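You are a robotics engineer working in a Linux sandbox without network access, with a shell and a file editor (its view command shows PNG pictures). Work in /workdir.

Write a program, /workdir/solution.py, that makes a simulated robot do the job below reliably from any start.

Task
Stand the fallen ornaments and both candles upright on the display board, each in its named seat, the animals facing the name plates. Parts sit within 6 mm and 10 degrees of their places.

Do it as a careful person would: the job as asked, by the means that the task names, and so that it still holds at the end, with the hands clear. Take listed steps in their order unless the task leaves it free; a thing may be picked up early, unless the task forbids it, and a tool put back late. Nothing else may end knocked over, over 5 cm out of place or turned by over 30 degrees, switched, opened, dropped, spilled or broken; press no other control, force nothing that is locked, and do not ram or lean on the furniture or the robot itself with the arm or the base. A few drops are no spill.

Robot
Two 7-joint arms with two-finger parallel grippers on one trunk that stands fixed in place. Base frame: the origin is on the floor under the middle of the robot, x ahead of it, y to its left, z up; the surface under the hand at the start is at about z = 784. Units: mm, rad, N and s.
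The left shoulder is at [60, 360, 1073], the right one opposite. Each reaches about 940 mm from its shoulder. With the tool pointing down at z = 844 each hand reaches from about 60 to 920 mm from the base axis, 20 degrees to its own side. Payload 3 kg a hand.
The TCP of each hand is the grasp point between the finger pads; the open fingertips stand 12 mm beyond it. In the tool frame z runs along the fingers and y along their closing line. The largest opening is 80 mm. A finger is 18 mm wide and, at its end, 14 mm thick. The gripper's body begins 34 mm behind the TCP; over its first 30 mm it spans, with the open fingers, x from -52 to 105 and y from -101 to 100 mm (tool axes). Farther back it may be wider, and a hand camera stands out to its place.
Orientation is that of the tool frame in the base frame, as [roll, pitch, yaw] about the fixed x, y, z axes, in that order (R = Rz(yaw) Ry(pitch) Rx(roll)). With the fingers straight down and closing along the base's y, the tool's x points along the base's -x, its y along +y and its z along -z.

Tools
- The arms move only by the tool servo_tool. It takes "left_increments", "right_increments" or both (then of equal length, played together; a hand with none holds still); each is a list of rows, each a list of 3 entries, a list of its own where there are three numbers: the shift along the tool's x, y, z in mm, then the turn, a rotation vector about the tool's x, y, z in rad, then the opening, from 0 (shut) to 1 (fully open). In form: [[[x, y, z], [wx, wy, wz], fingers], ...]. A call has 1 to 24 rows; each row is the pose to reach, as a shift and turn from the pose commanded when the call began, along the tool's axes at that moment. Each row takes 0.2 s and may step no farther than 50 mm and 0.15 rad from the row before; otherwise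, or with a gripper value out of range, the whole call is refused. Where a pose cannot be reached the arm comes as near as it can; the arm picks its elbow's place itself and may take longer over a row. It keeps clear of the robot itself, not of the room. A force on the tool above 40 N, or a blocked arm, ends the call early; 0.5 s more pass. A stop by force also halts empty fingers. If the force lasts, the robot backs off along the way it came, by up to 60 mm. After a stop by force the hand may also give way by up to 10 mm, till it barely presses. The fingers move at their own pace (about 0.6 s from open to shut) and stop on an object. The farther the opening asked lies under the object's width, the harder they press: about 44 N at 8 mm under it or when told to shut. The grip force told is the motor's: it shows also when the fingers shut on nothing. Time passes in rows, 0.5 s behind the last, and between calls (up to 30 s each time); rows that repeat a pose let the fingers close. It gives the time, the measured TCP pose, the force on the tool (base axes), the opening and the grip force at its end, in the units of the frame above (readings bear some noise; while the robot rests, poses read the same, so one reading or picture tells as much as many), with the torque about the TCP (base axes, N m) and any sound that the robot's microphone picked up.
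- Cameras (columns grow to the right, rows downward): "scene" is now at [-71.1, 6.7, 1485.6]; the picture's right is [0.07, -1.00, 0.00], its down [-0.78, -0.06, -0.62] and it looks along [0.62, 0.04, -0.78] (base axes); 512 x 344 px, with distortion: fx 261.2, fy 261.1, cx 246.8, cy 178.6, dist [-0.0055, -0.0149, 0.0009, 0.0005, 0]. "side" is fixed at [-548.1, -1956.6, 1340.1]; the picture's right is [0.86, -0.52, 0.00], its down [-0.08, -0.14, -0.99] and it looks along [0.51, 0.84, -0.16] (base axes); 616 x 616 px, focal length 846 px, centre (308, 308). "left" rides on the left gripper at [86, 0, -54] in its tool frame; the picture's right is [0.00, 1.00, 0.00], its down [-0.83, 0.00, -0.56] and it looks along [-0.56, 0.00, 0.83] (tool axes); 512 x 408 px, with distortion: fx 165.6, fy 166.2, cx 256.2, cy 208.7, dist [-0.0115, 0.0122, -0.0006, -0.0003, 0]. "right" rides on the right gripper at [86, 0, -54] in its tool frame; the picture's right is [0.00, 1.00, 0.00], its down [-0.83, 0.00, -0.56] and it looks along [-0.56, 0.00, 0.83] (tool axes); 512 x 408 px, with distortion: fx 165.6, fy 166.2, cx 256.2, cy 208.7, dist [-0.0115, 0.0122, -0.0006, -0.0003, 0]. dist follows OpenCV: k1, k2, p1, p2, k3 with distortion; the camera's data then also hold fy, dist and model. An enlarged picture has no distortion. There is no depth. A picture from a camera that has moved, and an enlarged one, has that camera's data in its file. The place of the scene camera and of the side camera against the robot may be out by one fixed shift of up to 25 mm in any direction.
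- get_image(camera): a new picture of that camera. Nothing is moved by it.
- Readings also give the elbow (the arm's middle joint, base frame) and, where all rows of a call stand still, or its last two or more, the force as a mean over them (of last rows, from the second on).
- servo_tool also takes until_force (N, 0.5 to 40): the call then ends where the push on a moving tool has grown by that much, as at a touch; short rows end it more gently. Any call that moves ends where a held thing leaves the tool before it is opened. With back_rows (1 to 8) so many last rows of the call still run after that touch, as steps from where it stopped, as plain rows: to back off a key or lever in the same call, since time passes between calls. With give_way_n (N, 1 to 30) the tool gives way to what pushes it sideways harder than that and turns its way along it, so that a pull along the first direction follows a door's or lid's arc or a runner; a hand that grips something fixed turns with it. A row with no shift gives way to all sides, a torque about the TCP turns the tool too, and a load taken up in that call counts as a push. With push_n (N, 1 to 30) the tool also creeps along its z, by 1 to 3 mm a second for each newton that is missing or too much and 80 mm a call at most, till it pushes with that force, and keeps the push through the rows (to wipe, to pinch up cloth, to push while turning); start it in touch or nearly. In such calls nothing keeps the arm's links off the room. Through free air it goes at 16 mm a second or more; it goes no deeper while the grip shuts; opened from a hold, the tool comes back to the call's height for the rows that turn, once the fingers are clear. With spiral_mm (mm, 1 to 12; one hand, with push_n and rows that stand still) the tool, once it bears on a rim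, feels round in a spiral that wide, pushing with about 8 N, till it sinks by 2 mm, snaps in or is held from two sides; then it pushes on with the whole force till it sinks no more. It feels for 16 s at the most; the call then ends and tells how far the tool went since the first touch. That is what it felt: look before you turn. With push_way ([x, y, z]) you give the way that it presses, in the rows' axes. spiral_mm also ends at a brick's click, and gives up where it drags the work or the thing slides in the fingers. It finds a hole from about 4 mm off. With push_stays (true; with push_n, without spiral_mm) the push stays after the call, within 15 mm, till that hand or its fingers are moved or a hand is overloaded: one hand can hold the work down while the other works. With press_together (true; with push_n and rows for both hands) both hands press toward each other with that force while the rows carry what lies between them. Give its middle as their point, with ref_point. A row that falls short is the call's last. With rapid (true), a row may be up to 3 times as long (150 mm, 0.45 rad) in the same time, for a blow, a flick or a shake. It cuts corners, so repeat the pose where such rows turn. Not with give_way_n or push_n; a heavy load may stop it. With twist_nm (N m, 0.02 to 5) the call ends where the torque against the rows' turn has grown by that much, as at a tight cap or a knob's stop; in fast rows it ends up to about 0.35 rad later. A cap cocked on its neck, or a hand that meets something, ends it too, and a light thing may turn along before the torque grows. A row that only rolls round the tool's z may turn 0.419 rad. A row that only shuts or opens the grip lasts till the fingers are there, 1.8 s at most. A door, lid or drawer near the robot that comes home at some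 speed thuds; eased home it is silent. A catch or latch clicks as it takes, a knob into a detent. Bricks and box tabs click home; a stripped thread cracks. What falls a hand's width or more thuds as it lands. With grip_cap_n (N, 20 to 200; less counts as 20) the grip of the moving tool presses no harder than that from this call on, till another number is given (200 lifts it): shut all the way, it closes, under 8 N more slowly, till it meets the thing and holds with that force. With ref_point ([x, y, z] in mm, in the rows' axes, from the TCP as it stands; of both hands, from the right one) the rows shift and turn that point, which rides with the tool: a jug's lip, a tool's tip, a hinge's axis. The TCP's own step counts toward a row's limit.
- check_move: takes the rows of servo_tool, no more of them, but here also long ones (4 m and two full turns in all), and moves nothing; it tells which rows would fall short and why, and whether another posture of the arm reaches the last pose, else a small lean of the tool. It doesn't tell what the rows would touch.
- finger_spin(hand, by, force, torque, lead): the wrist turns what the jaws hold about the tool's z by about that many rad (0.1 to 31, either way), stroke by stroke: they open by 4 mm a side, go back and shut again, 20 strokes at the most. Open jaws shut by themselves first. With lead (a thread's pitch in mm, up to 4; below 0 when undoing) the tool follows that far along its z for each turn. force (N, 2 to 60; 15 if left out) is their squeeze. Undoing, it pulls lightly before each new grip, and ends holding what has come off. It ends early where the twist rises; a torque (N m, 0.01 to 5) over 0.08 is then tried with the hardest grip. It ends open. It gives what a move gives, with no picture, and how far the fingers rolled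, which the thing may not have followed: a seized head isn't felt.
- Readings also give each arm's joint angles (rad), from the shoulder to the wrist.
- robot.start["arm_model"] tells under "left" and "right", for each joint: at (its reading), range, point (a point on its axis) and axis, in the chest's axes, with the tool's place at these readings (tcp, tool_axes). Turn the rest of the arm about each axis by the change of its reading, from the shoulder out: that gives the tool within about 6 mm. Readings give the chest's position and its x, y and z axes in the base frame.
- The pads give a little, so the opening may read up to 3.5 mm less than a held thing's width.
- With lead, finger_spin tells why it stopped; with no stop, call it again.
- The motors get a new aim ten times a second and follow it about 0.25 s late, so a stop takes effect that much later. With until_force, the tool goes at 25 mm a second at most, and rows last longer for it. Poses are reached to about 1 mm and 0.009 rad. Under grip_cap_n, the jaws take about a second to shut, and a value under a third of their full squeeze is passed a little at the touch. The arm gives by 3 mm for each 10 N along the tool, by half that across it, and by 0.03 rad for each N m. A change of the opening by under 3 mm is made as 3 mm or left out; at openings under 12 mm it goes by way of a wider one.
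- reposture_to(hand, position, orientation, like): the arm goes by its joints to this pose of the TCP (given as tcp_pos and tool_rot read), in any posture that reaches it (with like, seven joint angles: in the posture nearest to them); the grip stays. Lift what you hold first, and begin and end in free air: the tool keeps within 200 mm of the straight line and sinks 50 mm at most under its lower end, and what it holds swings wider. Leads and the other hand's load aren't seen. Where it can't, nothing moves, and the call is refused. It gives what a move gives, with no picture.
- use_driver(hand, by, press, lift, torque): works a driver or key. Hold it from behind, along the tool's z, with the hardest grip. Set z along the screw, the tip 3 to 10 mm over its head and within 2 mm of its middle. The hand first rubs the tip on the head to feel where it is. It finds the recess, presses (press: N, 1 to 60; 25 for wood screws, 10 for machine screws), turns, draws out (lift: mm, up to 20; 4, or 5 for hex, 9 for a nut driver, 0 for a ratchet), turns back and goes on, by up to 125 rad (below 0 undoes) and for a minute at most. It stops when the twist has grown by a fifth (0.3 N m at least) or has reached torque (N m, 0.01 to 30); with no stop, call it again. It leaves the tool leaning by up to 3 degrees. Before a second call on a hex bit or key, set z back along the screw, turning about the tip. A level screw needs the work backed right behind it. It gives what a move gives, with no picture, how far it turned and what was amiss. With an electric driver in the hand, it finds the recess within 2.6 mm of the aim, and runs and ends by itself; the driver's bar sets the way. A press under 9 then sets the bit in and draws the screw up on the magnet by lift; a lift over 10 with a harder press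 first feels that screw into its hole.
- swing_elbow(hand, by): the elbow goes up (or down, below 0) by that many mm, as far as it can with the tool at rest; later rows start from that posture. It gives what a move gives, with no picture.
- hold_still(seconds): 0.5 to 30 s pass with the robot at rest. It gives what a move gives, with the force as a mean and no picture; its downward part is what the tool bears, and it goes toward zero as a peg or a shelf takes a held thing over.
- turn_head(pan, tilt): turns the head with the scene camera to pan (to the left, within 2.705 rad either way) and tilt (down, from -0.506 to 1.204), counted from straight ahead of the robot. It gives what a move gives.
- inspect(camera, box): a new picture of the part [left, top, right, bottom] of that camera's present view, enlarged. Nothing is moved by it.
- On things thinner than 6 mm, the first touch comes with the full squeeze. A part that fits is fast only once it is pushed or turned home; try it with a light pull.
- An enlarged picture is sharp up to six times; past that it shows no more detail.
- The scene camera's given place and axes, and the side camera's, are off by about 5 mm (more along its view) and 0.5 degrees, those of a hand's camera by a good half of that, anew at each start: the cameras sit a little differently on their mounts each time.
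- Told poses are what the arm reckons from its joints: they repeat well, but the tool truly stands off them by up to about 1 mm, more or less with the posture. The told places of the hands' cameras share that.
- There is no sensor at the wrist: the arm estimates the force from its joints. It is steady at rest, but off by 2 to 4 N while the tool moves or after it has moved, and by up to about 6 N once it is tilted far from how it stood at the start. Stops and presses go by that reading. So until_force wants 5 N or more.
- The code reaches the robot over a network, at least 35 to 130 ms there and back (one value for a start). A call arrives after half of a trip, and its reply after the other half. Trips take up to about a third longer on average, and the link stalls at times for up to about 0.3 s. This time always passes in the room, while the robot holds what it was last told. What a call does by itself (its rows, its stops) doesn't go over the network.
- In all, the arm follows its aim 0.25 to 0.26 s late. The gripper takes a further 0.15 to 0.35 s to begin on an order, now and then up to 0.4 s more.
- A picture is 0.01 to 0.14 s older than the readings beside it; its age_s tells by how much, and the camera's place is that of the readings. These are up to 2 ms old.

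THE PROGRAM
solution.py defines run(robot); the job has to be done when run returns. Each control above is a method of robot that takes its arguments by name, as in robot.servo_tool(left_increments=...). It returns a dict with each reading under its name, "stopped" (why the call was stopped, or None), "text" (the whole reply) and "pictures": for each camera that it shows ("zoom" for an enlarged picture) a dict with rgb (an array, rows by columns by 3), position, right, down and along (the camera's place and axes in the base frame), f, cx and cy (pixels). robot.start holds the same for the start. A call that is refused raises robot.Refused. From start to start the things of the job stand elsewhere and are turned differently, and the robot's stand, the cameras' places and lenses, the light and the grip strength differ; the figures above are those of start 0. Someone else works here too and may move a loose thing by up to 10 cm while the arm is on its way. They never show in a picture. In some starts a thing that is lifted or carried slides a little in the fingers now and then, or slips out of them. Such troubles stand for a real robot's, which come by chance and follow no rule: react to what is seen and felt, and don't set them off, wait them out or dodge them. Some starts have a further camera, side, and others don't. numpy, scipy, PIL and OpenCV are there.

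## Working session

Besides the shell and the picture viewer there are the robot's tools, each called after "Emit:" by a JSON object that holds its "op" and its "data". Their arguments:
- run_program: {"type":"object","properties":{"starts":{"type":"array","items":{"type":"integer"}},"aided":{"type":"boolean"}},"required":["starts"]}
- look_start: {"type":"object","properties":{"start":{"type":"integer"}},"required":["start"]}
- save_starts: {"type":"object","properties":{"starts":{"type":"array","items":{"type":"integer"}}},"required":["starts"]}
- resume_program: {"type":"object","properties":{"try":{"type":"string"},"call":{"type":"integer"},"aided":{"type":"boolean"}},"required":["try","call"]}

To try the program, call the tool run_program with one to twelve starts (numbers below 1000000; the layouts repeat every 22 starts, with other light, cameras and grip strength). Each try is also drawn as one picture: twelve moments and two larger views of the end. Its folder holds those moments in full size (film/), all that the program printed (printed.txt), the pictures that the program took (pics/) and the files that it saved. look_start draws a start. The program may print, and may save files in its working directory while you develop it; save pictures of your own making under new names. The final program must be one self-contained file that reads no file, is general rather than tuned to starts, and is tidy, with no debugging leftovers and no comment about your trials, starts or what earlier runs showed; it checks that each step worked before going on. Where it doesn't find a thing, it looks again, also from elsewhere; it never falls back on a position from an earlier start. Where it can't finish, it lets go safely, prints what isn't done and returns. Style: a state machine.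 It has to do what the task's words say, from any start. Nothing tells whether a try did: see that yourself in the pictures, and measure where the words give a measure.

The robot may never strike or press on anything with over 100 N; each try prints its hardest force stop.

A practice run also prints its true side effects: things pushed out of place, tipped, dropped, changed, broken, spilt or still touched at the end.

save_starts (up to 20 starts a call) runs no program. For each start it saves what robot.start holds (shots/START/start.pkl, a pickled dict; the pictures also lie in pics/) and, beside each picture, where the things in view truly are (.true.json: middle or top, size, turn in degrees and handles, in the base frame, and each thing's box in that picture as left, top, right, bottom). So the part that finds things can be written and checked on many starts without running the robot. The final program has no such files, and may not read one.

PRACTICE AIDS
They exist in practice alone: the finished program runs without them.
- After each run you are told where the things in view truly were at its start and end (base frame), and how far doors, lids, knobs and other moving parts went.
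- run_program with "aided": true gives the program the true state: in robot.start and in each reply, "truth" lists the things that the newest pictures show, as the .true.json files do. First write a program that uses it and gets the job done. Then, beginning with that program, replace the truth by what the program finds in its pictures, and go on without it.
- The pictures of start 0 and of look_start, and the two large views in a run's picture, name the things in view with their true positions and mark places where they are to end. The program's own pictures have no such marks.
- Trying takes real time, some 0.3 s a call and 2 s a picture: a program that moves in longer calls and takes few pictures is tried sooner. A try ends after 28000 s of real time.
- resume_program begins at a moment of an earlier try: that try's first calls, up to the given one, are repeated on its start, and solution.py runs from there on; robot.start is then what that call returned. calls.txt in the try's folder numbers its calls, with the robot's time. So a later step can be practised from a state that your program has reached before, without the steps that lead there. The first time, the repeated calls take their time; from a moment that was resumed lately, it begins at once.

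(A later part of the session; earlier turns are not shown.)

```bash
cd /workdir && cat > /tmp/p3.py <<'E'
for n in range(0,24):
    T={}
    for f in glob.glob(f'/workdir/shots/{n}/pics/*.true.json'):
        for t in json.load(open(f))['things']: T[t['name'],t.get('tilt',0)<10]=t
    b=T['display board',True]; by=b['centre'][1]
    s=f"{n:2d} b{b['centre'][0]:.0f},{by:.0f},{b['yaw']} "
    for k in sorted(T):
        if any(x in k[0] for x in('toy','gold','spray','flower','fresh')):
            t=T[k]; s+=f"| {k[0].split()[-1][:3]} {t['centre'][0]-518:.0f},{t['centre'][1]-by:.0f},{t['centre'][2]:.0f} y{t['yaw']:.0f} t{t['tilt']:.0f}"
    print(s)
E
tools/run.sh /tmp/p3.py
```

```text
 0 b518,-35,-90.0 | pot 245,-290,877 y-104 t84| can 316,163,809 y-79 t89| can 277,-3,815 y-87 t0| bot 160,152,806 y-84 t90| lio 156,263,803 y7 t85| pan 160,36,807 y-1 t103| rhi 162,-81,809 y-170 t119| tig 340,-101,801 y158 t87
 1 b518,65,-90.0 | pot 245,-290,877 y-104 t84| can 322,142,809 y-89 t89| can 295,32,815 y-61 t0| bot 155,149,806 y-86 t90| lio 155,261,803 y5 t85| pan 152,34,807 y-3 t103| rhi 150,-84,809 y-172 t119| tig 334,-80,801 y171 t87
 2 b518,65,-90.0 | pot 245,-290,877 y-104 t84| can 304,165,809 y-84 t89| can 298,16,815 y-113 t0| bot 163,148,806 y-84 t90| lio 160,260,803 y6 t85| pan 162,33,807 y-1 t103| rhi 163,-85,809 y-171 t119| tig 333,-87,801 y164 t87
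 3 b518,65,-90.0 | pot 245,-290,877 y-104 t84| can 315,142,809 y-86 t89| can 291,-2,815 y-107 t0| bot 161,125,806 y-85 t90| lio 159,237,803 y6 t85| pan 159,10,807 y-2 t103| rhi 159,-108,809 y-171 t119| tig 334,-111,801 y165 t87
 4 b518,65,-90.0 | pot 245,-290,877 y-104 t84| can 305,141,809 y-110 t89| can 312,51,815 y-69 t0| bot 157,122,806 y-84 t90| lio 153,234,803 y7 t85| pan 157,7,807 y-1 t103| rhi 159,-110,809 y-170 t119| tig 344,-89,801 y156 t87
 5 b518,65,-90.0 | pot 245,-290,877 y-104 t84| can 323,173,809 y-116 t89| can 280,0,815 y-94 t0| bot 159,120,806 y-84 t90| lio 156,232,803 y6 t85| pan 159,5,807 y-1 t103| rhi 160,-113,809 y-171 t119| tig 351,-94,801 y165 t87
 6 b518,65,-90.0 | pot 245,-290,877 y-104 t84| can 306,97,809 y-88 t89| can 294,14,815 y-52 t0| bot 156,126,806 y-85 t90| lio 154,238,803 y6 t85| pan 154,10,807 y-2 t103| rhi 153,-107,809 y-172 t119| tig 337,-89,801 y174 t87
 7 b518,65,-90.0 | pot 245,-290,877 y-104 t84| can 294,136,809 y-95 t89| can 303,24,815 y-62 t0| bot 160,146,806 y-84 t90| lio 156,257,803 y7 t85| pan 160,30,807 y-1 t103| rhi 162,-87,809 y-170 t119| tig 337,-91,801 y148 t87
 8 b518,65,-90.0 | pot 245,-290,877 y-104 t84| can 282,138,809 y-98 t89| can 280,8,815 y-65 t0| bot 155,140,806 y-86 t90| lio 154,252,803 y5 t85| pan 152,25,807 y-3 t103| rhi 150,-93,809 y-172 t119| tig 352,-101,801 y157 t87
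 9 b518,65,-90.0 | pot 245,-290,877 y-104 t84| can 298,106,809 y-53 t89| can 297,14,815 y-92 t0| bot 156,126,806 y-85 t90| lio 154,237,803 y6 t85| pan 154,10,807 y-2 t103| rhi 153,-107,809 y-172 t119| tig 333,-110,801 y159 t87
10 b518,65,-90.0 | pot 245,-290,877 y-104 t84| can 316,136,809 y-110 t89| can 302,47,815 y-51 t0| bot 156,147,806 y-86 t90| lio 155,259,803 y5 t85| pan 152,32,807 y-3 t103| rhi 150,-85,809 y-172 t119| tig 345,-93,801 y175 t87
11 b518,65,-90.0 | pot 245,-290,877 y-104 t84| can 284,175,809 y-54 t89| can 295,2,815 y-100 t0| bot 156,126,806 y-85 t90| lio 154,237,803 y6 t85| pan 154,10,807 y-2 t103| rhi 153,-107,809 y-172 t119| tig 342,-111,801 y169 t87Traceback (most recent call last):
  File "/tmp/all_1143.py", line 2298, in <module>
    t=T[k]; s+=f"| {k[0].split()[-1][:3]} {t['centre'][0]-518:.0f},{t['centre'][1]-by:.0f},{t['centre'][2]:.0f} y{t['yaw']:.0f} t{t['tilt']:.0f}"
                                                                                                                  ~^^^^^^^
KeyError: 'yaw'
```

```bash
cd /workdir && sed -i "s/y{t\['yaw'\]:.0f} t{t\['tilt'\]:.0f}/y{t.get('yaw',0):.0f} t{t.get('tilt',0):.0f}/; s/range(0,24)/range(12,26)/" /tmp/p3.py && tools/run.sh /tmp/p3.py
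```

```text
12 b518,-85,-90.0 | fre 359,250,890 y-89 t0| lid 339,249,892 y0 t0| cat 349,250,992 y0 t0| pot 245,-290,877 y-104 t84| can 295,89,809 y-55 t89| can 274,6,815 y-85 t0| bot 156,126,806 y-85 t90| but 367,250,996 y0 t0| lio 154,237,803 y6 t85| pan 154,10,807 y-2 t103| rhi 153,-107,809 y-172 t119| tig 345,-96,801 y155 t87
13 b518,-85,-90.0 | fre 381,304,890 y-80 t0| lid 361,301,892 y0 t0| cat 371,302,992 y0 t0| pot 245,-290,877 y-104 t84| can 307,175,809 y-53 t89| can 279,20,815 y-86 t0| bot 158,158,806 y-84 t90| but 388,305,996 y0 t0| lio 155,270,803 y6 t85| pan 158,43,807 y-1 t103| rhi 159,-74,809 y-171 t119| tig 334,-72,801 y168 t87
14 b518,65,-90.0 | pot 245,-290,877 y-104 t84| can 297,197,809 y-74 t89| can 299,44,815 y-73 t0| bot 161,132,806 y-86 t90| lio 161,244,803 y5 t85| pan 157,17,807 y-3 t103| rhi 154,-100,809 y-173 t119| tig 346,-95,801 y154 t87
15 b518,65,-90.0 | pot 245,-290,877 y-104 t84| can 288,156,809 y-82 t89| can 283,43,815 y-96 t0| bot 156,126,806 y-85 t90| lio 154,237,803 y6 t85| pan 154,10,807 y-2 t103| rhi 153,-107,809 y-172 t119| tig 339,-56,801 y174 t87
16 b518,65,-90.0 | pot 245,-290,877 y-104 t84| can 306,134,809 y-89 t89| can 298,10,815 y-74 t0| bot 156,126,806 y-85 t90| lio 154,237,803 y6 t85| pan 154,10,807 y-2 t103| rhi 153,-107,809 y-172 t119| tig 334,-117,801 y171 t87
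17 b518,65,-90.0 | pot 245,-290,877 y-104 t84| can 321,84,809 y-82 t89| can 293,-2,815 y-82 t0| bot 163,133,806 y-86 t90| lio 163,245,803 y5 t85| pan 159,18,807 y-3 t103| rhi 156,-99,809 y-173 t119| tig 342,-100,801 y162 t87
18 b518,15,-90.0 | pot 245,-290,877 y-104 t84| can 318,131,809 y-91 t89| can 274,43,815 y-86 t0| bot 156,126,806 y-85 t90| lio 154,237,803 y6 t85| pan 154,10,807 y-2 t103| rhi 153,-107,809 y-172 t119| tig 354,-102,801 y167 t87
19 b518,115,-90.0 | pot 245,-290,877 y-104 t84| can 288,123,809 y-84 t89| can 275,42,815 y-89 t0| bot 164,123,806 y-85 t90| lio 163,235,803 y6 t85| pan 162,8,807 y-2 t103| rhi 161,-110,809 y-172 t119| tig 335,-101,801 y168 t87
20 b518,-85,-90.0 | pot 245,-290,877 y-104 t84| can 305,149,809 y-65 t89| can 268,23,815 y-86 t0| bot 156,126,806 y-85 t90| lio 154,237,803 y6 t85| pan 154,10,807 y-2 t103| rhi 153,-107,809 y-172 t119| tig 339,-99,801 y163 t87
21 b518,65,-90.0 | pot 245,-290,877 y-104 t84| can 310,178,809 y-49 t89| can 281,51,815 y-87 t0| bot 156,126,806 y-85 t90| lio 154,237,803 y6 t85| pan 154,10,807 y-2 t103| rhi 153,-107,809 y-172 t119| tig 350,-90,801 y154 t87
22 b518,-35,-90.0 | pot 245,-290,877 y-104 t84| can 316,163,809 y-79 t89| can 277,-3,815 y-87 t0| bot 160,152,806 y-84 t90| lio 156,263,803 y7 t85| pan 160,36,807 y-1 t103| rhi 162,-81,809 y-170 t119| tig 340,-101,801 y158 t87
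23 b518,65,-90.0 | pot 245,-290,877 y-104 t84| can 322,142,809 y-89 t89| can 295,32,815 y-61 t0| bot 155,149,806 y-86 t90| lio 155,261,803 y5 t85| pan 152,34,807 y-3 t103| rhi 150,-84,809 y-172 t119| tig 334,-80,801 y171 t87
24 b518,65,-90.0 | pot 245,-290,877 y-104 t84| can 304,165,809 y-84 t89| can 298,16,815 y-113 t0| bot 163,148,806 y-84 t90| lio 160,260,803 y6 t85| pan 162,33,807 y-1 t103| rhi 163,-85,809 y-171 t119| tig 333,-87,801 y164 t87
25 b518,65,-90.0 | pot 245,-290,877 y-104 t84| can 315,142,809 y-86 t89| can 291,-2,815 y-107 t0| bot 161,125,806 y-85 t90| lio 159,237,803 y6 t85| pan 159,10,807 y-2 t103| rhi 159,-108,809 y-171 t119| tig 334,-112,801 y165 t87
```

Emit:
{"op": "look_start", "data": {"start": 1}}

```text
time_s: 0.0
left_tcp_pos: [232.3, 743.2, 1027.1]
left_tool_rot: [-3.142, 0.0, 3.142]
left_contact_force: [0.0, 0.0, 0.0]
left_wrist_torque: [0.0, 0.0, 0.0]
left_width: 79.9
left_gripper_force: 0.0
left_joint angles: [-1.121, -0.332, -0.028, 2.545, -0.01, 0.927, -1.14]
left_elbow: [47.0, 338.7, 1399.1]
right_tcp_pos: [541.7, -150.9, 1077.6]
right_tool_rot: [-3.142, 0.0, -3.142]
right_contact_force: [0.0, 0.0, 0.0]
right_wrist_torque: [0.0, 0.0, 0.0]
right_width: 79.9
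right_gripper_force: 0.0
right_joint angles: [0.323, -0.072, 0.084, 2.136, 0.007, 1.077, 0.405]
right_elbow: [114.1, -335.0, 1394.1]
chest position: [-0.1, 0.1, 1073.1]
chest axes: [[1.0, -0.0002, 0.0], [0.0002, 1.0, 0.0], [0.0, 0.0, 1.0]]
head pan, tilt: [0.138, 0.881]
pictures: runs/021_start1/pics/000_scene.png, runs/021_start1/pics/000_right.png, runs/021_start1/pics/000_left.png, runs/021_start1/pics/000_side.png
```

View /workdir/runs/021_start1/pics/000_scene.png

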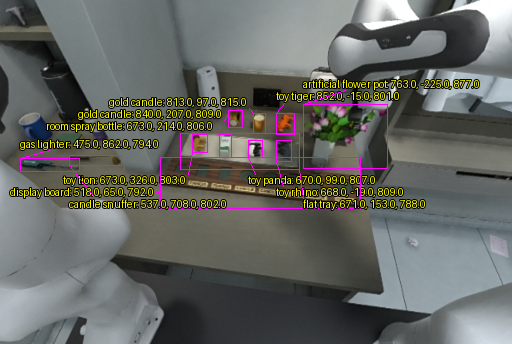

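View /workdir/runs/021_start1/pics/000_side.png

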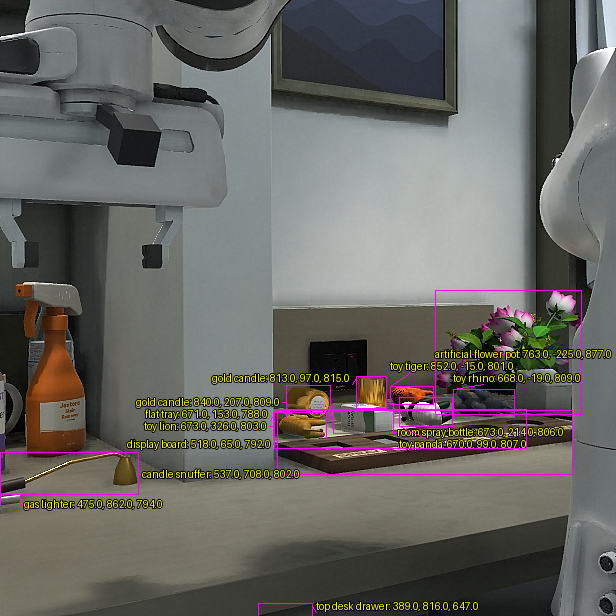

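```bash
cd /workdir && cat > /tmp/p1.py <<'E'
c,F=layout(int(sys.argv[1])); t=[x for x in c.things if x.name==sys.argv[2]][0]
grasps,frames,ways,costs=pick_options(c,t)
o=np.argsort(costs)[:min(30,np.isfinite(costs).sum())]
print(len(costs),np.isfinite(costs).sum())
for i in o:
    g=grasps[i]; s=f"c{costs[i]:.1f} at{g.tool[:3,3].round()} lean{g.lean:.0f} w{g.width:.0f} tool{six(ways[i,-1]).round()} pc{purpose_cost(t.shape,g,'pass'):.1f}"
    for h in c.hands.values():
        ob=c.obstacles(h,parked=True); J,E=h.arm.postures(ways[i,-1][None]); L=h.arm.outline(J[0])[1]; gp=ob.ball_gap(L)
        ok=np.isfinite(E[0]); s+=f" | {h.name[0]} {E[0][ok].round(1)} {gp[ok].round()}"
    print(s)
E
cat dev/plan0.py /tmp/p1.py > /tmp/p2.py; tools/run.sh /tmp/p2.py 1 lion
```

```text
98 26
c0.3 at[ 0. -6. 38.] lean90 w26 tool[ 666.  331.  811. -174.    0.    5.] pc3.6 | l [1. 1. 1. 1.] [52. 51. 53. 53.] | r [] []
c0.3 at[ 0. -6. 38.] lean90 w26 tool[ 666.  331.  811.  174.   -0. -175.] pcinf | l [0.9 0.9 0.9 0.9 0.9] [59. 59. 61. 60. 60.] | r [] []
c0.4 at[-1. -6. 38.] lean90 w26 tool[ 665.  331.  811.  174.   10. -176.] pc2.0 | l [] [] | r [] []
c0.4 at[-1. -6. 38.] lean90 w26 tool[ 665.  331.  811. -174.  -10.    4.] pc2.7 | l [] [] | r [] []
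c0.4 at[-3. -6. 38.] lean90 w25 tool[ 663.  331.  811.  174.   -0. -175.] pcinf | l [1. 1. 1. 1. 1.] [60. 60. 62. 61. 60.] | r [] []
c0.4 at[-3. -6. 38.] lean90 w25 tool[ 663.  331.  811. -174.    0.    5.] pc3.0 | l [1. 1. 1. 1.] [52. 52. 54. 53.] | r [] []
c0.6 at[ 1. -6. 38.] lean90 w26 tool[ 667.  332.  811.  174.  -10. -174.] pcinf | l [0.1 0.1 0.1 0.1 0.1] [56. 56. 57. 57. 56.] | r [] []
c0.7 at[ 0. -3. 38.] lean90 w26 tool[ 666.  332.  807. -174.    0.    5.] pc4.0 | l [1. 1. 1. 1.] [50. 50. 52. 51.] | r [] []
c0.7 at[ 0. -3. 38.] lean90 w26 tool[ 666.  332.  807.  174.   -0. -175.] pcinf | l [1. 1. 1. 1. 1.] [58. 58. 61. 60. 60.] | r [] []
c0.9 at[-2. -6. 38.] lean90 w25 tool[ 664.  331.  811.  174.  -10. -174.] pcinf | l [0.1 0.1 0.1 0.1 0.1] [57. 57. 58. 57. 57.] | r [] []
c1.0 at[-3. -3. 38.] lean90 w25 tool[ 663.  331.  807.  174.   -0. -175.] pcinf | l [1. 1. 1. 1. 1.] [59. 59. 61. 60. 60.] | r [] []
c1.0 at[-3. -3. 38.] lean90 w25 tool[ 663.  331.  807. -174.    0.    5.] pc3.6 | l [1.1 1.1 1.1 1.1] [51. 50. 53. 52.] | r [] []
c1.1 at[-1. -3. 38.] lean90 w26 tool[ 665.  332.  807. -174.  -10.    4.] pc2.7 | l [] [] | r [] []
c1.1 at[-1. -3. 38.] lean90 w26 tool[ 665.  332.  807.  174.   10. -176.] pc3.2 | l [] [] | r [] []
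c1.3 at[-4. -6. 38.] lean90 w25 tool[ 662.  331.  811.  174.   10. -176.] pc1.8 | l [] [] | r [] []
c1.3 at[-4. -6. 38.] lean90 w25 tool[ 662.  331.  811. -174.  -10.    4.] pc2.1 | l [] [] | r [] []
c1.4 at[ 1. -3. 38.] lean90 w26 tool[ 666.  332.  807.  174.  -10. -174.] pcinf | l [0.1 0.1 0.1 0.1 0.1] [56. 56. 57. 56. 56.] | r [] []
c1.6 at[-1. -6. 38.] lean90 w25 tool[ 665.  331.  810.  174.  -20. -173.] pcinf | l [0.1 0.1 0.1 0.1 0.1 0.1] [50. 50. 50. 50. 50. 50.] | r [] []
c1.8 at[ 2. -6. 38.] lean90 w26 tool[ 668.  332.  810.  174.  -20. -173.] pcinf | l [0.1 0.1 0.1 0.1 0.1 0.1] [49. 49. 49. 50. 49. 49.] | r [] []
c1.9 at[-2. -6. 38.] lean90 w25 tool[ 664.  331.  811. -174.   10.    6.] pcinf | l [0.2 0.2 0.2 0.2] [51. 51. 52. 51.] | r [] []
c2.0 at[-2. -3. 38.] lean90 w25 tool[ 663.  332.  807.  174.  -10. -174.] pcinf | l [0.1 0.1 0.1 0.1 0.1] [57. 56. 58. 57. 57.] | r [] []
c2.1 at[-4. -3. 38.] lean90 w25 tool[ 662.  331.  807.  174.   10. -176.] pc3.0 | l [] [] | r [] []
c2.1 at[-4. -3. 38.] lean90 w25 tool[ 662.  331.  807. -174.  -10.    4.] pc2.2 | l [] [] | r [] []
c2.4 at[-2. -6. 38.] lean90 w26 tool[ 664.  331.  810.  174.   20. -177.] pc1.1 | l [] [] | r [] []
c2.4 at[-2. -6. 38.] lean90 w26 tool[ 664.  331.  810. -174.  -20.    3.] pc1.1 | l [] [] | r [] []
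c2.7 at[-2. -3. 38.] lean90 w25 tool[ 663.  332.  807. -174.   10.    6.] pcinf | l [0.2 0.2 0.2 0.2] [51. 51. 51. 51.] | r [] []
```

```bash
cd /workdir && python3 - <<'E'
import pickle,numpy as np
np.set_printoptions(precision=3,suppress=True,linewidth=200)
s=pickle.load(open('shots/1/start.pkl','rb'))
m=s['arm_model']['left']
for k in m: print(k,np.array(m[k]))
E
grep -h -i -B1 -A2 "refused" runs/019_start13/log.txt runs/020_start13/log.txt runs/018_start0/log.txt | cut -c1-330 | head -40; cat dev/e7.py
```

```text
at [-1.12  -0.331 -0.028  2.545 -0.011  0.928 -1.14 ]
range [[-2.862  2.862]
 [-1.728  1.728]
 [-2.862  2.862]
 [ 0.105  3.037]
 [-2.862  2.862]
 [-0.576  3.124]
 [-3.648  2.077]]
point [[ 60.  360.    0. ]
 [ 60.  360.    0. ]
 [ 15.2 267.5 298.8]
 [ 47.1 338.7 325.6]
 [195.3 663.1 161.3]
 [195.3 663.1 161.3]
 [232.1 743.1  54.3]]
axis [[ 0.     0.    -1.   ]
 [-0.9    0.436  0.   ]
 [ 0.142  0.293 -0.946]
 [-0.911  0.412 -0.009]
 [-0.334 -0.727  0.6  ]
 [-0.908  0.418 -0.   ]
 [-0.     0.     1.   ]]
slides [False False False False False False False]
tcp [232.1 743.1 -45.7]
tool_axes [[-1.     0.001 -0.   ]
 [ 0.001  1.    -0.   ]
 [ 0.    -0.    -1.   ]]
place panda call 195 view 74 t 290 real 304
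   TROUBLE reposture_to was refused: it found no way there; nothing moved
recover panda call 196 view 74 t 290 real 304
lift panda call 196 view 74 t 290 real 304
--
place panda call 196 view 74 t 290 real 304
   TROUBLE reposture_to was refused: it found no way there; nothing moved
recover panda call 197 view 74 t 290 real 305
lift panda call 197 view 74 t 290 real 305
--
place panda call 197 view 74 t 290 real 305
   TROUBLE reposture_to was refused: it found no way there; nothing moved
recover panda call 198 view 74 t 290 real 305
lift panda call 198 view 74 t 290 real 305
--
place panda call 198 view 74 t 290 real 305
   TROUBLE reposture_to was refused: it found no way there; nothing moved
recover panda call 199 view 74 t 290 real 305
lift panda call 199 view 74 t 290 real 305
--
place panda call 199 view 74 t 290 real 306
   TROUBLE reposture_to was refused: it found no way there; nothing moved
recover panda call 200 view 74 t 290 real 306
lift panda call 200 view 74 t 290 real 306
--
place panda call 200 view 74 t 290 real 306
   TROUBLE reposture_to was refused: it found no way there; nothing moved
finish panda call 201 view 74 t 290 real 306
abandon panda call 201 view 74 t 290 real 306
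--
pick lion call 202 view 85 t 303 real 312
   TROUBLE reposture_to was refused: it found no way there; nothing moved
recover lion call 211 view 85 t 319 real 325
survey lion call 211 view 85 t 319 real 325
--
pick lion call 249 view 107 t 377 real 394
   TROUBLE reposture_to was refused: it found no way there; nothing moved
recover lion call 255 view 107 t 389 real 403
survey lion call 255 view 107 t 389 real 403
--
def near_truth(c,t):
    T=[x for x in c.readings.get('truth') or () if t.name[:5] in x['name'] and 'snuffer' not in x['name']]
    if not T or t.pose is None: return None
    x=min(T,key=lambda x:np.linalg.norm(x['centre']-t.centre)); return (t.centre-x['centre']).round(1)
_id=identify
def identify(cell,thing,view,place):
    t=time.process_time(); r=_id(cell,thing,view,place); log('   identify',thing.name,view.number,place.round(),round(r[0],2),round(time.process_time()-t,1)); return r
def run(robot):
    c=Cell(robot); t0=time.time()
    try:
        align_cameras(c); log('board',six(c.board),time.time()-t0,c.readings['time_s'])
        survey(c); log('survey',time.time()-t0,c.readings['time_s'],c.freshener is not None and c.freshener[:3,3]); overview(c)
        for t in c.things: log(t.name,t.pose is not None and six(t.pose),near_truth(c,t))
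        n=len(REC); survey(c); log('second survey',len(REC)-n,time.time()-t0)
        for t in c.placed():
            TAG[0]=t.name; old=t.pose
            try: v=examine(c,t); log(t.name,six(t.pose),near_truth(c,t),np.array(difference(old,t.pose,t.shape.centre)),round(agreement(t.shape,t.pose,v[0],c.screens(t)),2),v[0].number)
            except Trouble as e: log(t.name,'TROUBLE',e); print(t.name,e)
        overview(c)
    finally: dump(c); log(time.time()-t0)
```

```bash
cd /workdir && cat > dev/e8.py <<'E'
def run(robot):
    c=Cell(robot); h=c.hands['right']; h.arm.low[5]=-0.576
    def rp(T,like=None):
        a=dict(hand=h.name,position=T[:3,3].tolist(),orientation=Rotation.from_matrix(T[:3,:3]).as_euler('xyz').tolist())
        if like is not None: a['like']=list(map(float,like))
        try: r=c.call('reposture_to',**a); return f"ok {h.joints} d{np.array(difference(h.tool,T))} {r['stopped']}"
        except Refusal as e: return str(e)[24:120]
    for place,az in (((640,-340,960),0),((520,-120,960),25)):
      for yaw in (0,180):
        def T(lean): return pose(turn(Z,az)@turn(Y,180-lean)@turn(Z,yaw),place)
        J,C=h.arm.postures(T(0)[None]); q0=J[0,C[0].argmin()]; log('base',place,yaw,rp(T(0),q0))
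        for lean in (10,20,30,40,50,60):
            J,C=h.arm.postures(T(lean)[None]); seen=[]
            for k in np.argsort(C[0]):
                if np.isfinite(C[0,k]) and all(np.abs(J[0,k]-s).max()>.5 for s in seen) and len(seen)<2:
                    seen.append(J[0,k]); log('  lean',lean,J[0,k],'->',rp(T(lean),J[0,k]))
            log('     no like',rp(T(lean)))
        log('back',rp(T(0),q0))
        for lean in (10,20,30,40,50,60):
            try: h.line(T(lean)); log('  servo',lean,h.joints,np.array(difference(h.tool,T(lean))))
            except Trouble as e: log('  servo',lean,e,h.joints,c.readings['text'][:300])
        log('back',rp(T(0),q0))
E
tools/build.sh dev/record.py dev/e8.py
```

```text
2250 /workdir/solution.py
```

Emit:
{"op": "run_program", "data": {"starts": [1], "aided": true}}

```text
start 1: the program ran to its end; ended at 210 s after 101 calls; force stops 0; side effects: none; picture: runs/022_start1/film.png
truly, at the start (base frame, mm): room spray bottle middle [673.0, 214.0, 806.0], turned -86.0 degrees; toy panda middle [670.0, 99.0, 807.0], turned -3.0 degrees; toy rhino middle [668.0, -19.0, 809.0], turned -172.0 degrees; gold candle middle [840.0, 207.0, 809.0], turned -89.0 degrees; gold candle middle [813.0, 97.0, 815.0], turned -61.0 degrees; toy lion middle [673.0, 326.0, 803.0], turned 5.0 degrees; toy tiger middle [852.0, -15.0, 801.0], turned 171.0 degrees; artificial flower pot middle [763.0, -225.0, 877.0], turned -104.0 degrees; display board middle [518.0, 65.0, 792.0], turned -90.0 degrees; lighter trigger middle [472.0, 893.0, 794.0], slid to -0.0 (shut 0.0, open 7.0); gas lighter middle [475.0, 862.0, 794.0], turned -90.0 degrees; candle snuffer middle [537.0, 708.0, 802.0], turned -88.0 degrees;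 top desk drawer middle [389.0, 816.0, 647.0], slid to 0.0 (shut 0.0, open 360.0); flat tray middle [671.0, 153.0, 788.0], turned -91.0 degrees
truly, at the end (base frame, mm): room spray bottle middle [673.0, 214.0, 806.0], turned -86.0 degrees; toy panda middle [670.0, 99.0, 807.0], turned -3.0 degrees; toy rhino middle [668.0, -19.0, 809.0], turned -172.0 degrees; gold candle middle [840.0, 207.0, 809.0], turned -89.0 degrees; gold candle middle [813.0, 97.0, 815.0], turned -61.0 degrees; toy lion middle [673.0, 326.0, 803.0], turned 5.0 degrees; toy tiger middle [852.0, -15.0, 801.0], turned 171.0 degrees; artificial flower pot middle [763.0, -225.0, 877.0], turned -104.0 degrees; display board middle [518.0, 65.0, 792.0], turned -90.0 degrees; flat tray middle [671.0, 153.0, 788.0], turned -91.0 degrees; lighter trigger middle [472.0, 893.0, 794.0], slid to -0.0 (shut 0.0, open 7.0); gas lighter middle [475.0, 862.0, 794.0], turned -90.0 degrees; candle snuffer middle [537.0, 708.0, 802.0], turned -88.0 degrees; top desk drawer middle [389.0, 816.0, 647.0], slid to 0.0 (shut 0.0, open 360.0)
truly, parts that move: lighter trigger slides from 0 (shut) to 7 (open) mm: -0 at the start, -0 to -0 on the way, -0 at the end; top desk drawer slides from 0 (shut) to 360 (open) mm: 0 at the start, 0 to 0 on the way, 0 at the end
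```

```bash
cd /workdir && cut -c1-200 runs/022_start1/log.txt | head -120
```

```text
base (640, -340, 960) 0 ok [ 0.04  0.23 -0.    2.08  0.    0.84  0.03] d[0.79 0.21] None
  lean 10 [ 0.04  0.17 -0.    2.22 -0.01  0.58  0.04] -> ok [ 0.04  0.17 -0.01  2.21 -0.01  0.58  0.04] d[0.41 0.12] None
     no like ok [ 0.04  0.17 -0.01  2.21 -0.01  0.58  0.04] d[0.42 0.14] None
  lean 20 [ 0.04  0.14 -0.    2.34 -0.03  0.32  0.06] -> ok [ 0.04  0.14 -0.01  2.34 -0.03  0.32  0.06] d[0.1  0.16] None
     no like ok [ 0.04  0.14 -0.01  2.34 -0.03  0.32  0.06] d[0.22 0.16] None
  lean 30 [ 0.05  0.14 -0.03  2.44 -0.12  0.05  0.14] -> ok [ 0.07  0.14 -0.05  2.44 -0.11  0.04  0.14] d[0.44 0.18] None
  lean 30 [ 0.4   0.4  -0.49  1.84 -2.69 -0.45 -3.51] -> ok [ 0.38  0.39 -0.45  1.84 -2.75 -0.44 -3.46] d[0.46 0.26] None
     no like ok [ 0.66  0.17 -0.56  2.42  0.43  0.07 -0.29] d[0.64 0.21] None
  lean 40 [ 0.13  0.18 -0.05  2.5   0.19 -0.24 -0.12] -> ok [ 0.1   0.18 -0.01  2.5   0.25 -0.24 -0.17] d[0.55 0.17] None
  lean 40 [ 0.44  0.24 -0.23  2.19  1.91 -0.11 -1.7 ] -> ok [ 0.51  0.24 -0.29  2.2   1.88 -0.09 -1.67] d[0.79 0.12] None
     no like ok [ 0.71  0.26 -0.5   2.22  1.83 -0.05 -1.58] d[0.67 0.12] None
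  lean 50 [ 1.03  0.33 -0.92  2.18  2.63  0.12 -2.34] -> ok [ 1.04  0.34 -0.93  2.18  2.62  0.12 -2.33] d[0.64 0.26] None
  lean 50 [-1.26  0.49  1.21  2.27 -2.33  0.31  1.94] -> ok [-1.28  0.52  1.23  2.28 -2.31  0.33  1.9 ] d[0.46 0.12] None
     no like ok [-1.49  1.16  1.49  2.39 -2.26  0.79  1.37] d[0.51 0.22] None
  lean 60 [-1.46  0.94  1.42  2.39 -2.58  0.66  1.79] -> ok [-1.47  0.96  1.43  2.39 -2.57  0.67  1.77] d[0.64 0.26] None
     no like ok [-1.54  1.41  1.48  2.44 -2.58  0.9   1.37] d[0.33 0.2 ] None
back ok [-0.01  0.23  0.05  2.07 -0.01  0.84  0.04] d[0.91 0.25] None
  servo 10 [-0.01  0.17  0.04  2.22 -0.03  0.58  0.07] [1.45 0.42]
  servo 20 [-0.    0.13  0.04  2.34 -0.04  0.32  0.08] [1.02 0.32]
  servo 30 [ 0.02  0.14  0.    2.43 -0.12  0.05  0.13] [0.46 0.33]
  servo 40 [ 0.34  0.18 -0.35  2.51 -0.2  -0.25  0.23] [0.85 0.39]
  servo 50 [ 0.42  0.27 -0.41  2.54 -0.1  -0.53  0.18] [0.68 0.26]
  servo 60 the right hand fell short [ 0.28  0.27 -0.24  2.54 -0.   -0.56  0.08] time_s: 51.1
left_tcp_pos: [232.3, 743.2, 1027.1]
left_tool_rot: [-3.142, 0.0, 3.142]
left_contact_force: [0.4, -1.1, 1.3]
left_wrist_torque: [0.13, 0.03, 0.04]
left_width: 79.9
left_gripper_force: 0.0
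left_joint angles: [-1.117, -0.332, -0.031, 2.545, -0.012, 0.927, -1.14]
left_elbow: [47.0, 338.7,
back ok [ 0.08  0.23 -0.05  2.07  0.01  0.84  0.03] d[0.33 0.15] None
base (640, -340, 960) 180 ok [-0.02  0.23  0.06  2.08 -0.01  0.84 -3.1 ] d[0.36 0.16] None
  lean 10 [ 0.02  0.17  0.02  2.22 -0.02  0.58 -3.09] -> ok [-0.02  0.17  0.06  2.21 -0.04  0.59 -3.08] d[0.59 0.37] None
     no like ok [-0.02  0.17  0.06  2.21 -0.04  0.59 -3.08] d[0.7  0.32] None
  lean 20 [ 0.01  0.14  0.02  2.34 -0.04  0.32 -3.07] -> ok [-0.02  0.14  0.05  2.33 -0.05  0.33 -3.06] d[0.61 0.31] None
     no like ok [-0.02  0.14  0.05  2.33 -0.05  0.33 -3.06] d[0.7  0.38] None
  lean 30 [-0.01  0.14  0.02  2.43 -0.17  0.05 -2.96] -> ok [ 0.    0.14  0.01  2.43 -0.16  0.05 -2.98] d[0.66 0.27] None
  lean 30 [-0.36  0.41  0.57  1.86  2.51 -0.47  0.62] -> ok [-0.36  0.41  0.58  1.87  2.49 -0.48  0.64] d[0.55 0.28] None
     no like ok [-0.36  0.41  0.58  1.87  2.49 -0.48  0.63] d[0.42 0.31] None
  lean 40 [ 0.18  0.18 -0.12  2.51  0.1  -0.24 -3.18] -> ok [ 0.33  0.18 -0.33  2.5  -0.2  -0.24 -2.92] d[0.71 0.26] None
  lean 40 [-0.23  0.22  0.09  2.21 -1.85 -0.08 -1.41] -> ok [-0.2   0.22  0.06  2.21 -1.82 -0.09 -1.44] d[0.64 0.27] None
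     no like ok [-0.2   0.22  0.05  2.21 -1.82 -0.09 -1.44] d[0.52 0.27] None
  lean 50 [-0.6   0.23  0.57  2.17 -2.68  0.11 -0.58] -> ok [-0.58  0.23  0.55  2.17 -2.69  0.11 -0.56] d[0.52 0.23] None
  lean 50 [ 0.98  0.31 -0.87  2.17  2.67  0.11  0.74] -> ok [ 0.97  0.31 -0.86  2.17  2.68  0.11  0.72] d[0.84 0.19] None
     no like ok [ 1.39  0.6  -1.26  2.27  2.32  0.31  1.35] d[0.75 0.19] None
     no like ok [ 1.47  0.72 -1.35  2.33  2.68  0.47  1.11] d[0.52 0.26] None
back ok [ 0.01  0.23  0.03  2.08 -0.01  0.84 -3.1 ] d[0.37 0.15] None
  servo 10 [ 0.01  0.17  0.03  2.22 -0.03  0.58 -3.09] [0.79 0.29]
  servo 20 [ 0.01  0.13  0.03  2.34 -0.04  0.32 -3.07] [0.95 0.23]
  servo 30 [ 0.02  0.14  0.    2.44 -0.11  0.04 -3.02] [1.04 0.28]
  servo 40 [ 0.39  0.19 -0.4   2.5  -0.25 -0.24 -2.86] [0.9  0.35]
  servo 50 [ 0.49  0.27 -0.49  2.55 -0.13 -0.53 -2.92] [1.21 0.13]
  servo 60 the right hand fell short [ 0.28  0.27 -0.24  2.55 -0.01 -0.57 -3.05] time_s: 106.8
left_tcp_pos: [232.3, 743.2, 1027.1]
left_tool_rot: [-3.142, 0.0, 3.142]
left_contact_force: [0.3, -0.7, 0.6]
left_wrist_torque: [0.1, 0.13, -0.13]
left_width: 79.9
left_gripper_force: 0.0
left_joint angles: [-1.114, -0.332, -0.033, 2.545, -0.014, 0.927, -1.138]
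left_elbow: [47.0, 338.
back ok [ 0.01  0.23  0.02  2.08 -0.01  0.83 -3.1 ] d[0.54 0.21] None
base (520, -120, 960) 0 ok [ 0.44  0.07  0.04  2.3  -0.01  0.78  0.04] d[0.46 0.31] None
  lean 10 [ 0.44  0.01  0.04  2.43 -0.02  0.53  0.06] -> ok [ 0.44  0.01  0.04  2.43 -0.02  0.53  0.07] d[0.77 0.24] None
     no like ok [ 0.44  0.01  0.04  2.43 -0.02  0.53  0.06] d[0.64 0.22] None
  lean 20 [ 0.44 -0.02  0.04  2.54 -0.05  0.27  0.09] -> ok [ 0.43 -0.02  0.04  2.54 -0.06  0.27  0.1 ] d[0.1  0.39] None
     no like ok [ 0.43 -0.02  0.04  2.54 -0.06  0.28  0.1 ] d[0.35 0.39] None
  lean 30 [ 0.39 -0.01  0.04  2.63 -0.28 -0.01  0.27] -> ok [ 0.4  -0.01  0.04  2.63 -0.26 -0.01  0.25] d[0.6  0.18] None
  lean 30 [ 0.99  0.23 -0.6   2.08 -2.76 -0.36 -3.47] -> ok [ 0.95  0.22 -0.56  2.08 -2.8  -0.36 -3.43] d[0.44 0.23] None
     no like ok [ 0.7  -0.01 -0.28  2.63 -0.34 -0.    0.33] d[0.3  0.28] None
  lean 40 [ 0.52  0.04  0.03  2.7   0.24 -0.31 -0.15] -> ok [ 0.85  0.04 -0.33  2.71  0.13 -0.31 -0.05] d[0.17 0.29] None
  lean 40 [ 1.29  0.13 -0.67  2.28  2.5  -0.09 -2.3 ] -> ok [ 1.35  0.14 -0.72  2.29  2.42 -0.09 -2.21] d[0.5 0.2] None
     no like ok [ 1.44  0.14 -0.79  2.31  2.35 -0.08 -2.12] d[0.6 0.2] None
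     no like ok [ 2.04  0.36 -1.44  2.41  2.61  0.21 -2.23] d[0.51 0.29] None
     no like ok [ 2.14  0.61 -1.53  2.51  2.8   0.46 -2.21] d[0.35 0.29] None
back ok [ 0.59  0.07 -0.1   2.3   0.01  0.78  0.04] d[0.28 0.15] None
  servo 10 [ 0.58  0.01 -0.1   2.43 -0.01  0.54  0.05] [0.37 0.33]
  servo 20 [ 0.58 -0.02 -0.1   2.55 -0.06  0.26  0.09] [0.55 0.24]
  servo 30 [ 0.54 -0.01 -0.11  2.63 -0.31 -0.01  0.3 ] [1.31 0.23]
  servo 40 [ 1.72  0.2  -1.39  2.65 -0.72 -0.34  0.75] [1.49 0.22]
  servo 50 [ 1.06  0.14 -0.58  2.74 -0.01 -0.57  0.1 ] [2.7  0.92]
  servo 60 the right hand fell short [ 1.07  0.14 -0.58  2.74  0.   -0.58  0.1 ] time_s: 156.7
left_tcp_pos: [232.1, 743.4, 1027.1]
left_tool_rot: [-3.142, 0.0, 3.142]
left_contact_force: [-0.7, -0.3, 1.8]
left_wrist_torque: [-0.05, 0.19, -0.04]
left_width: 79.9
left_gripper_force: 0.0
left_joint angles: [-1.112, -0.332, -0.035, 2.545, -0.014, 0.929, -1.138]
left_elbow: [46.0, 3
back ok [0.47 0.07 0.01 2.3  0.   0.78 0.04] d[0.22 0.14] None
base (520, -120, 960) 180 ok [ 0.34  0.07  0.15  2.3  -0.01  0.78 -3.09] d[0.37 0.22] None
  lean 10 [ 0.44  0.01  0.04  2.43 -0.02  0.53 -3.08] -> ok [ 0.34  0.01  0.15  2.43 -0.01  0.53 -3.08] d[0.82 0.26] None
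     no like ok [ 0.34  0.01  0.15  2.43 -0.01  0.53 -3.08] d[0.64 0.26] None
  lean 20 [ 0.44 -0.02  0.03  2.54 -0.05  0.27 -3.05] -> ok [ 0.33 -0.02  0.14  2.54 -0.05  0.27 -3.05] d[0.51 0.21] None
     no like ok [ 0.33 -0.02  0.15  2.54 -0.05  0.27 -3.05] d[0.51 0.2 ] None
  lean 30 [ 0.4  -0.01  0.03  2.63 -0.28 -0.01 -2.87] -> ok [ 0.3  -0.01  0.14  2.63 -0.25 -0.01 -2.89] d[0.73 0.22] None
  lean 30 [ 0.02  0.23  0.62  2.11  2.55 -0.38  0.65] -> ok [ 0.06  0.22  0.56  2.1   2.6  -0.37  0.61] d[0.14 0.12] None
     no like ok [-0.01  0.23  0.66  2.11  2.53 -0.38  0.67] d[0.32 0.09] None
  lean 40 [ 0.55  0.04 -0.01  2.7   0.23 -0.31 -3.28] -> ok [ 0.41  0.05  0.16  2.7   0.3  -0.31 -3.34] d[0.49 0.28] None
  lean 40 [ 0.1   0.09  0.23  2.31 -2.34 -0.07 -0.9 ] -> ok [ 0.04  0.09  0.3   2.31 -2.33 -0.07 -0.92] d[0.14 0.25] None
     no like ok [ 0.04  0.09  0.29  2.31 -2.32 -0.07 -0.92] d[0.14 0.18] None
     no like ok [-0.85  0.12  1.27  2.38 -2.74  0.16 -0.5 ] d[0.24 0.24] None
     no like ok [-1.23  1.05  1.53  2.6  -2.6   0.76 -1.43] d[0.37 0.32] None
back ok [ 0.36  0.07  0.12  2.3  -0.01  0.78 -3.08] d[0.41 0.24] None
  servo 10 [ 0.36  0.01  0.12  2.44 -0.01  0.52 -3.09] [0.51 0.24]
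  servo 20 [ 0.36 -0.02  0.12  2.54 -0.04  0.27 -3.06] [0.1  0.37]
  servo 30 [ 0.32 -0.01  0.11  2.63 -0.3  -0.01 -2.84] [0.7  0.26]
  servo 40 [ 1.71  0.22 -1.4   2.65 -0.74 -0.36 -2.38] [2.26 0.46]
  servo 50 [ 1.    0.14 -0.51  2.74  0.01 -0.57 -3.05] [2.33 1.09]
  servo 60 the right hand fell short [ 1.01  0.13 -0.51  2.74  0.02 -0.56 -3.06] time_s: 206.9
left_tcp_pos: [232.1, 743.2, 1027.2]
left_tool_rot: [-3.142, 0.0, 3.142]
left_contact_force: [0.9, -1.3, 0.2]
left_wrist_torque: [0.05, 0.15, -0.02]
left_width: 79.9
left_gripper_force: 0.0
left_joint angles: [-1.11, -0.332, -0.037, 2.545, -0.014, 0.929, -1.138]
left_elbow: [46.0, 339.
```

```bash
cd /workdir && ls runs/019_start13 runs/020_start13 runs/022_start1 | head -40; sed -n 188,200p runs/019_start13/calls.txt | cut -c1-420; grep -n -B8 -A1 "call 195" runs/019_start13/log.txt | cut -c1-220
```

```text
runs/019_start13:
calls.txt
film.png
log.txt
printed.txt
rec.pkl
solution.py

runs/020_start13:
calls.txt
film.png
log.txt
printed.txt
rec.pkl
solution.py

runs/022_start1:
calls.txt
film
film.png
log.txt
pics
printed.txt
solution.py
188 276.2 s inspect
189 276.3 s inspect
190 278.7 s servo_tool
191 281.7 s servo_tool
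192 282.9 s servo_tool
193 283.9 s servo_tool
194 287.2 s servo_tool
195 289.9 s reposture_to
196 295.5 s servo_tool
197 296.6 s servo_tool
198 297.8 s servo_tool
199 301.2 s servo_tool
200 303.2 s reposture_to
27-   PROBE panda 21 38 gap 2.9 short 0.5 w 34.6 34.6 df [ 0.35  0.49 -0.05] giver w 32.5
28-   load panda [68, 69] [0.62 0.65] moved [ 0.2  0.1  0.1 -0.1  0.3 -0.1] err[ 0.3 -0.2 -0.3] tilt 90/89 yaw 104/102.0 w 32.5 0.8s
29-   PROBE panda 24 38 gap 5.2 short 0.7 w 34.6 34.6 df [-0.25 -0.18  0.48] giver w 32.5
30-   load panda [70, 71] [0.59 0.65] moved [ 0.2 -0.2 -0.1  0.4  0.2  0.3] err[ 0.2 -0.3 -0.1] tilt 90/89 yaw 103/102.0 w 32.5 0.8s
31-   PROBE panda 27 38 gap 6.1 short 0.3 w 32.3 32.3 df [ 0.59  0.65 -0.22] giver w 32.5
32-   load panda [72, 73] [0.64 0.65] moved [-0.3  0.1  0.5 -1.6  1.2 -0.7] err[ 0.1 -0.1 -0.2] tilt 91/89 yaw 104/102.0 w 32.5 0.8s
33-   grip off [-0.4 -1.2  0.1  0.  -0.1  0.2] force [-0.4, -0.7, 0.4]
34-   grip 34.6 34.2 23.9 [-0.4, 0.1, 0.3]
35:route panda call 195 view 74 t 290 real 304
36-   plan panda left place cost 1.7 [ 503.  123.  833. -180.  -40.    0.] None
37:place panda call 195 view 74 t 290 real 304
38-   TROUBLE reposture_to was refused: it found no way there; nothing moved
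```

```bash
cd /workdir && cat > dev/e9.py <<'E'
def run(robot):
    s=pickle.load(open('/workdir/shots/13/start.pkl','rb')); r=dict(robot.start); log({k:v for k,v in r.items() if 'left' in k or 'right_tcp' in k})
    arm=Arm(s['arm_model']['left'],pose(np.array(s['chest axes']).T,s['chest position'])); arm.low[5]=-0.576
    q0=np.array(r['left_joint angles']); p0,o0=r['left_tcp_pos'],r['left_tool_rot']
    def rp(T,like=None):
        a=dict(hand='left',position=T[:3,3].tolist(),orientation=Rotation.from_matrix(T[:3,:3]).as_euler('xyz').tolist())
        if like is not None: a['like']=list(map(float,like))
        try: x=robot.reposture_to(**a); out=f"ok {np.array(x['left_joint angles'])} {x['stopped']}"
        except robot.Refused as e: return str(e)[:200]
        try: robot.reposture_to(hand='left',position=p0,orientation=o0,like=list(map(float,q0)))
        except robot.Refused as e: out+=' BACK REFUSED'
        return out
    for z in (878,900,950):
        T=pose(Rotation.from_euler('xyz',(-180,-40,0),degrees=True).as_matrix(),(503,123,z))
        J,C=arm.postures(T[None]); seen=[]
        for k in np.argsort(C[0]):
            if np.isfinite(C[0,k]) and all(np.abs(J[0,k]-s).max()>.3 for s in seen) and len(seen)<3:
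                P=arm.outline(np.linspace(q0,J[0,k],21))[0][:,:3,3]
                seen.append(J[0,k]); log(z,J[0,k],'astray',np.linalg.norm(P-np.linspace(P[0],P[-1],21),axis=1).max().round(),'low',P[:,2].min().round(),'->',rp(T,J[0,k]))
        log('     no like',rp(T))
E
tools/build.sh dev/record.py dev/e9.py
```

```text
2248 /workdir/solution.py
```

Emit:
{"op": "resume_program", "data": {"try": "019_start13", "call": 195, "aided": true}}

```text
start 13: the program ran to its end; ended at 358 s after 16 calls; force stops 0; side effects: none; picture: runs/023_start13/film.png
truly, at the start (base frame, mm): room spray bottle middle [676.0, 73.0, 806.0], turned -84.0 degrees; toy panda middle [676.0, -42.0, 807.0], turned -1.0 degrees; toy rhino middle [677.0, -159.0, 809.0], turned -171.0 degrees; gold candle middle [825.0, 90.0, 809.0], turned -53.0 degrees; gold candle middle [797.0, -65.0, 815.0], turned -86.0 degrees; toy lion middle [673.0, 185.0, 803.0], turned 6.0 degrees; toy tiger middle [852.0, -157.0, 801.0], turned 168.0 degrees; artificial flower pot middle [763.0, -375.0, 877.0], turned -104.0 degrees; flat tray middle [675.0, 12.0, 788.0], turned -89.0 degrees; air freshener lid catch middle [889.0, 217.0, 992.0], slid to -0.0 (shut 0.0, open 4.0); display board middle [518.0, -85.0, 792.0], turned -90.0 degrees; spray button middle [906.0, 220.0, 996.0], slid to -0.0 (shut 0.0, open 2.0); air freshener lid middle [879.0, 216.0, 892.0], turned to -0.0 degrees (shut 0.0, open 92.0); air freshener middle [899.0, 219.0, 890.0], turned -80.0 degrees; refill can middle [903.0, 218.0, 867.0], turned -74.0 degrees; socket switch middle [941.0, -97.0, 854.0], turned to -6.0 degrees (shut -6.0, open 6.0)
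truly, at the end (base frame, mm): room spray bottle middle [676.0, 73.0, 806.0], turned -84.0 degrees; toy panda middle [297.0, -68.0, 809.0], turned -64.0 degrees; toy rhino middle [677.0, -159.0, 809.0], turned -171.0 degrees; gold candle middle [825.0, 90.0, 809.0], turned -53.0 degrees; gold candle middle [797.0, -65.0, 815.0], turned -86.0 degrees; toy lion middle [673.0, 185.0, 803.0], turned 6.0 degrees; toy tiger middle [852.0, -157.0, 801.0], turned 168.0 degrees; artificial flower pot middle [763.0, -375.0, 877.0], turned -104.0 degrees; display board middle [518.0, -85.0, 792.0], turned -90.0 degrees; flat tray middle [675.0, 12.0, 788.0], turned -89.0 degrees
truly, parts that move: air freshener lid catch slides from 0 (shut) to 4 (open) mm: -0 at the start, -0 to -0 on the way, -0 at the end; spray button slides from 0 (shut) to 2 (open) mm: -0 at the start, -0 to -0 on the way, -0 at the end; air freshener lid turns from 0 (shut) to 92 (open) degrees: -0 at the start, -0 to -0 on the way, -0 at the end; socket switch turns from -6 (shut) to 6 (open) degrees: -6 at the start, -6 to -6 on the way, -6 at the end
```

```bash
cd /workdir && cut -c1-420 runs/023_start13/log.txt
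```

```text
{'left_tcp_pos': [364.7, 8.9, 909.1], 'left_tool_rot': [-2.325, 0.698, -2.323], 'left_contact_force': [-0.3, -0.4, 0.4], 'left_wrist_torque': [0.1, -0.09, 0.19], 'left_width': 34.6, 'left_gripper_force': 23.7, 'left_joint angles': [0.855, 0.012, 0.145, 2.656, -2.023, 0.74, -2.929], 'left_elbow': [107.2, 288.2, 1387.8], 'right_tcp_pos': [309.8, -420.2, 1079.8]}
878 [ 0.41  0.18  0.04  2.45 -1.98  0.32 -0.79] astray 10.0 low 878.0 -> it found no way there; nothing moved
878 [ 1.78  0.68 -1.    2.3   2.39 -0.03  1.76] astray 115.0 low 811.0 -> ok [ 1.76  0.66 -0.99  2.29  2.43 -0.04  1.7 ] None
878 [ 1.16  0.38 -0.35  2.57  0.97 -0.47 -3.29] astray 148.0 low 840.0 -> ok [ 1.2   0.39 -0.4   2.58  0.94 -0.45 -3.25] None
     no like ok [ 0.1   0.19  0.36  2.46 -1.97  0.37 -0.83] None
900 [ 0.41  0.12  0.03  2.47 -1.88  0.3  -0.89] astray 9.0 low 898.0 -> it found no way there; nothing moved
900 [ 1.79  0.6  -1.02  2.31  2.32 -0.09  1.78] astray 113.0 low 829.0 -> ok [ 1.12  0.39 -0.38  2.17  0.67  0.85 -0.31] stopped (left hand): the held thing left the tool; the commanded pose is now the measured one
     no like ok [ 0.34  0.12  0.1   2.47 -1.9   0.3  -0.89] None
950 [ 0.4  -0.02  0.04  2.53 -1.62  0.27 -1.17] astray 11.0 low 910.0 -> ok [ 0.36 -0.02  0.07  2.52 -1.63  0.27 -1.17] None
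     no like ok [ 0.34 -0.02  0.09  2.52 -1.63  0.27 -1.16] None
```

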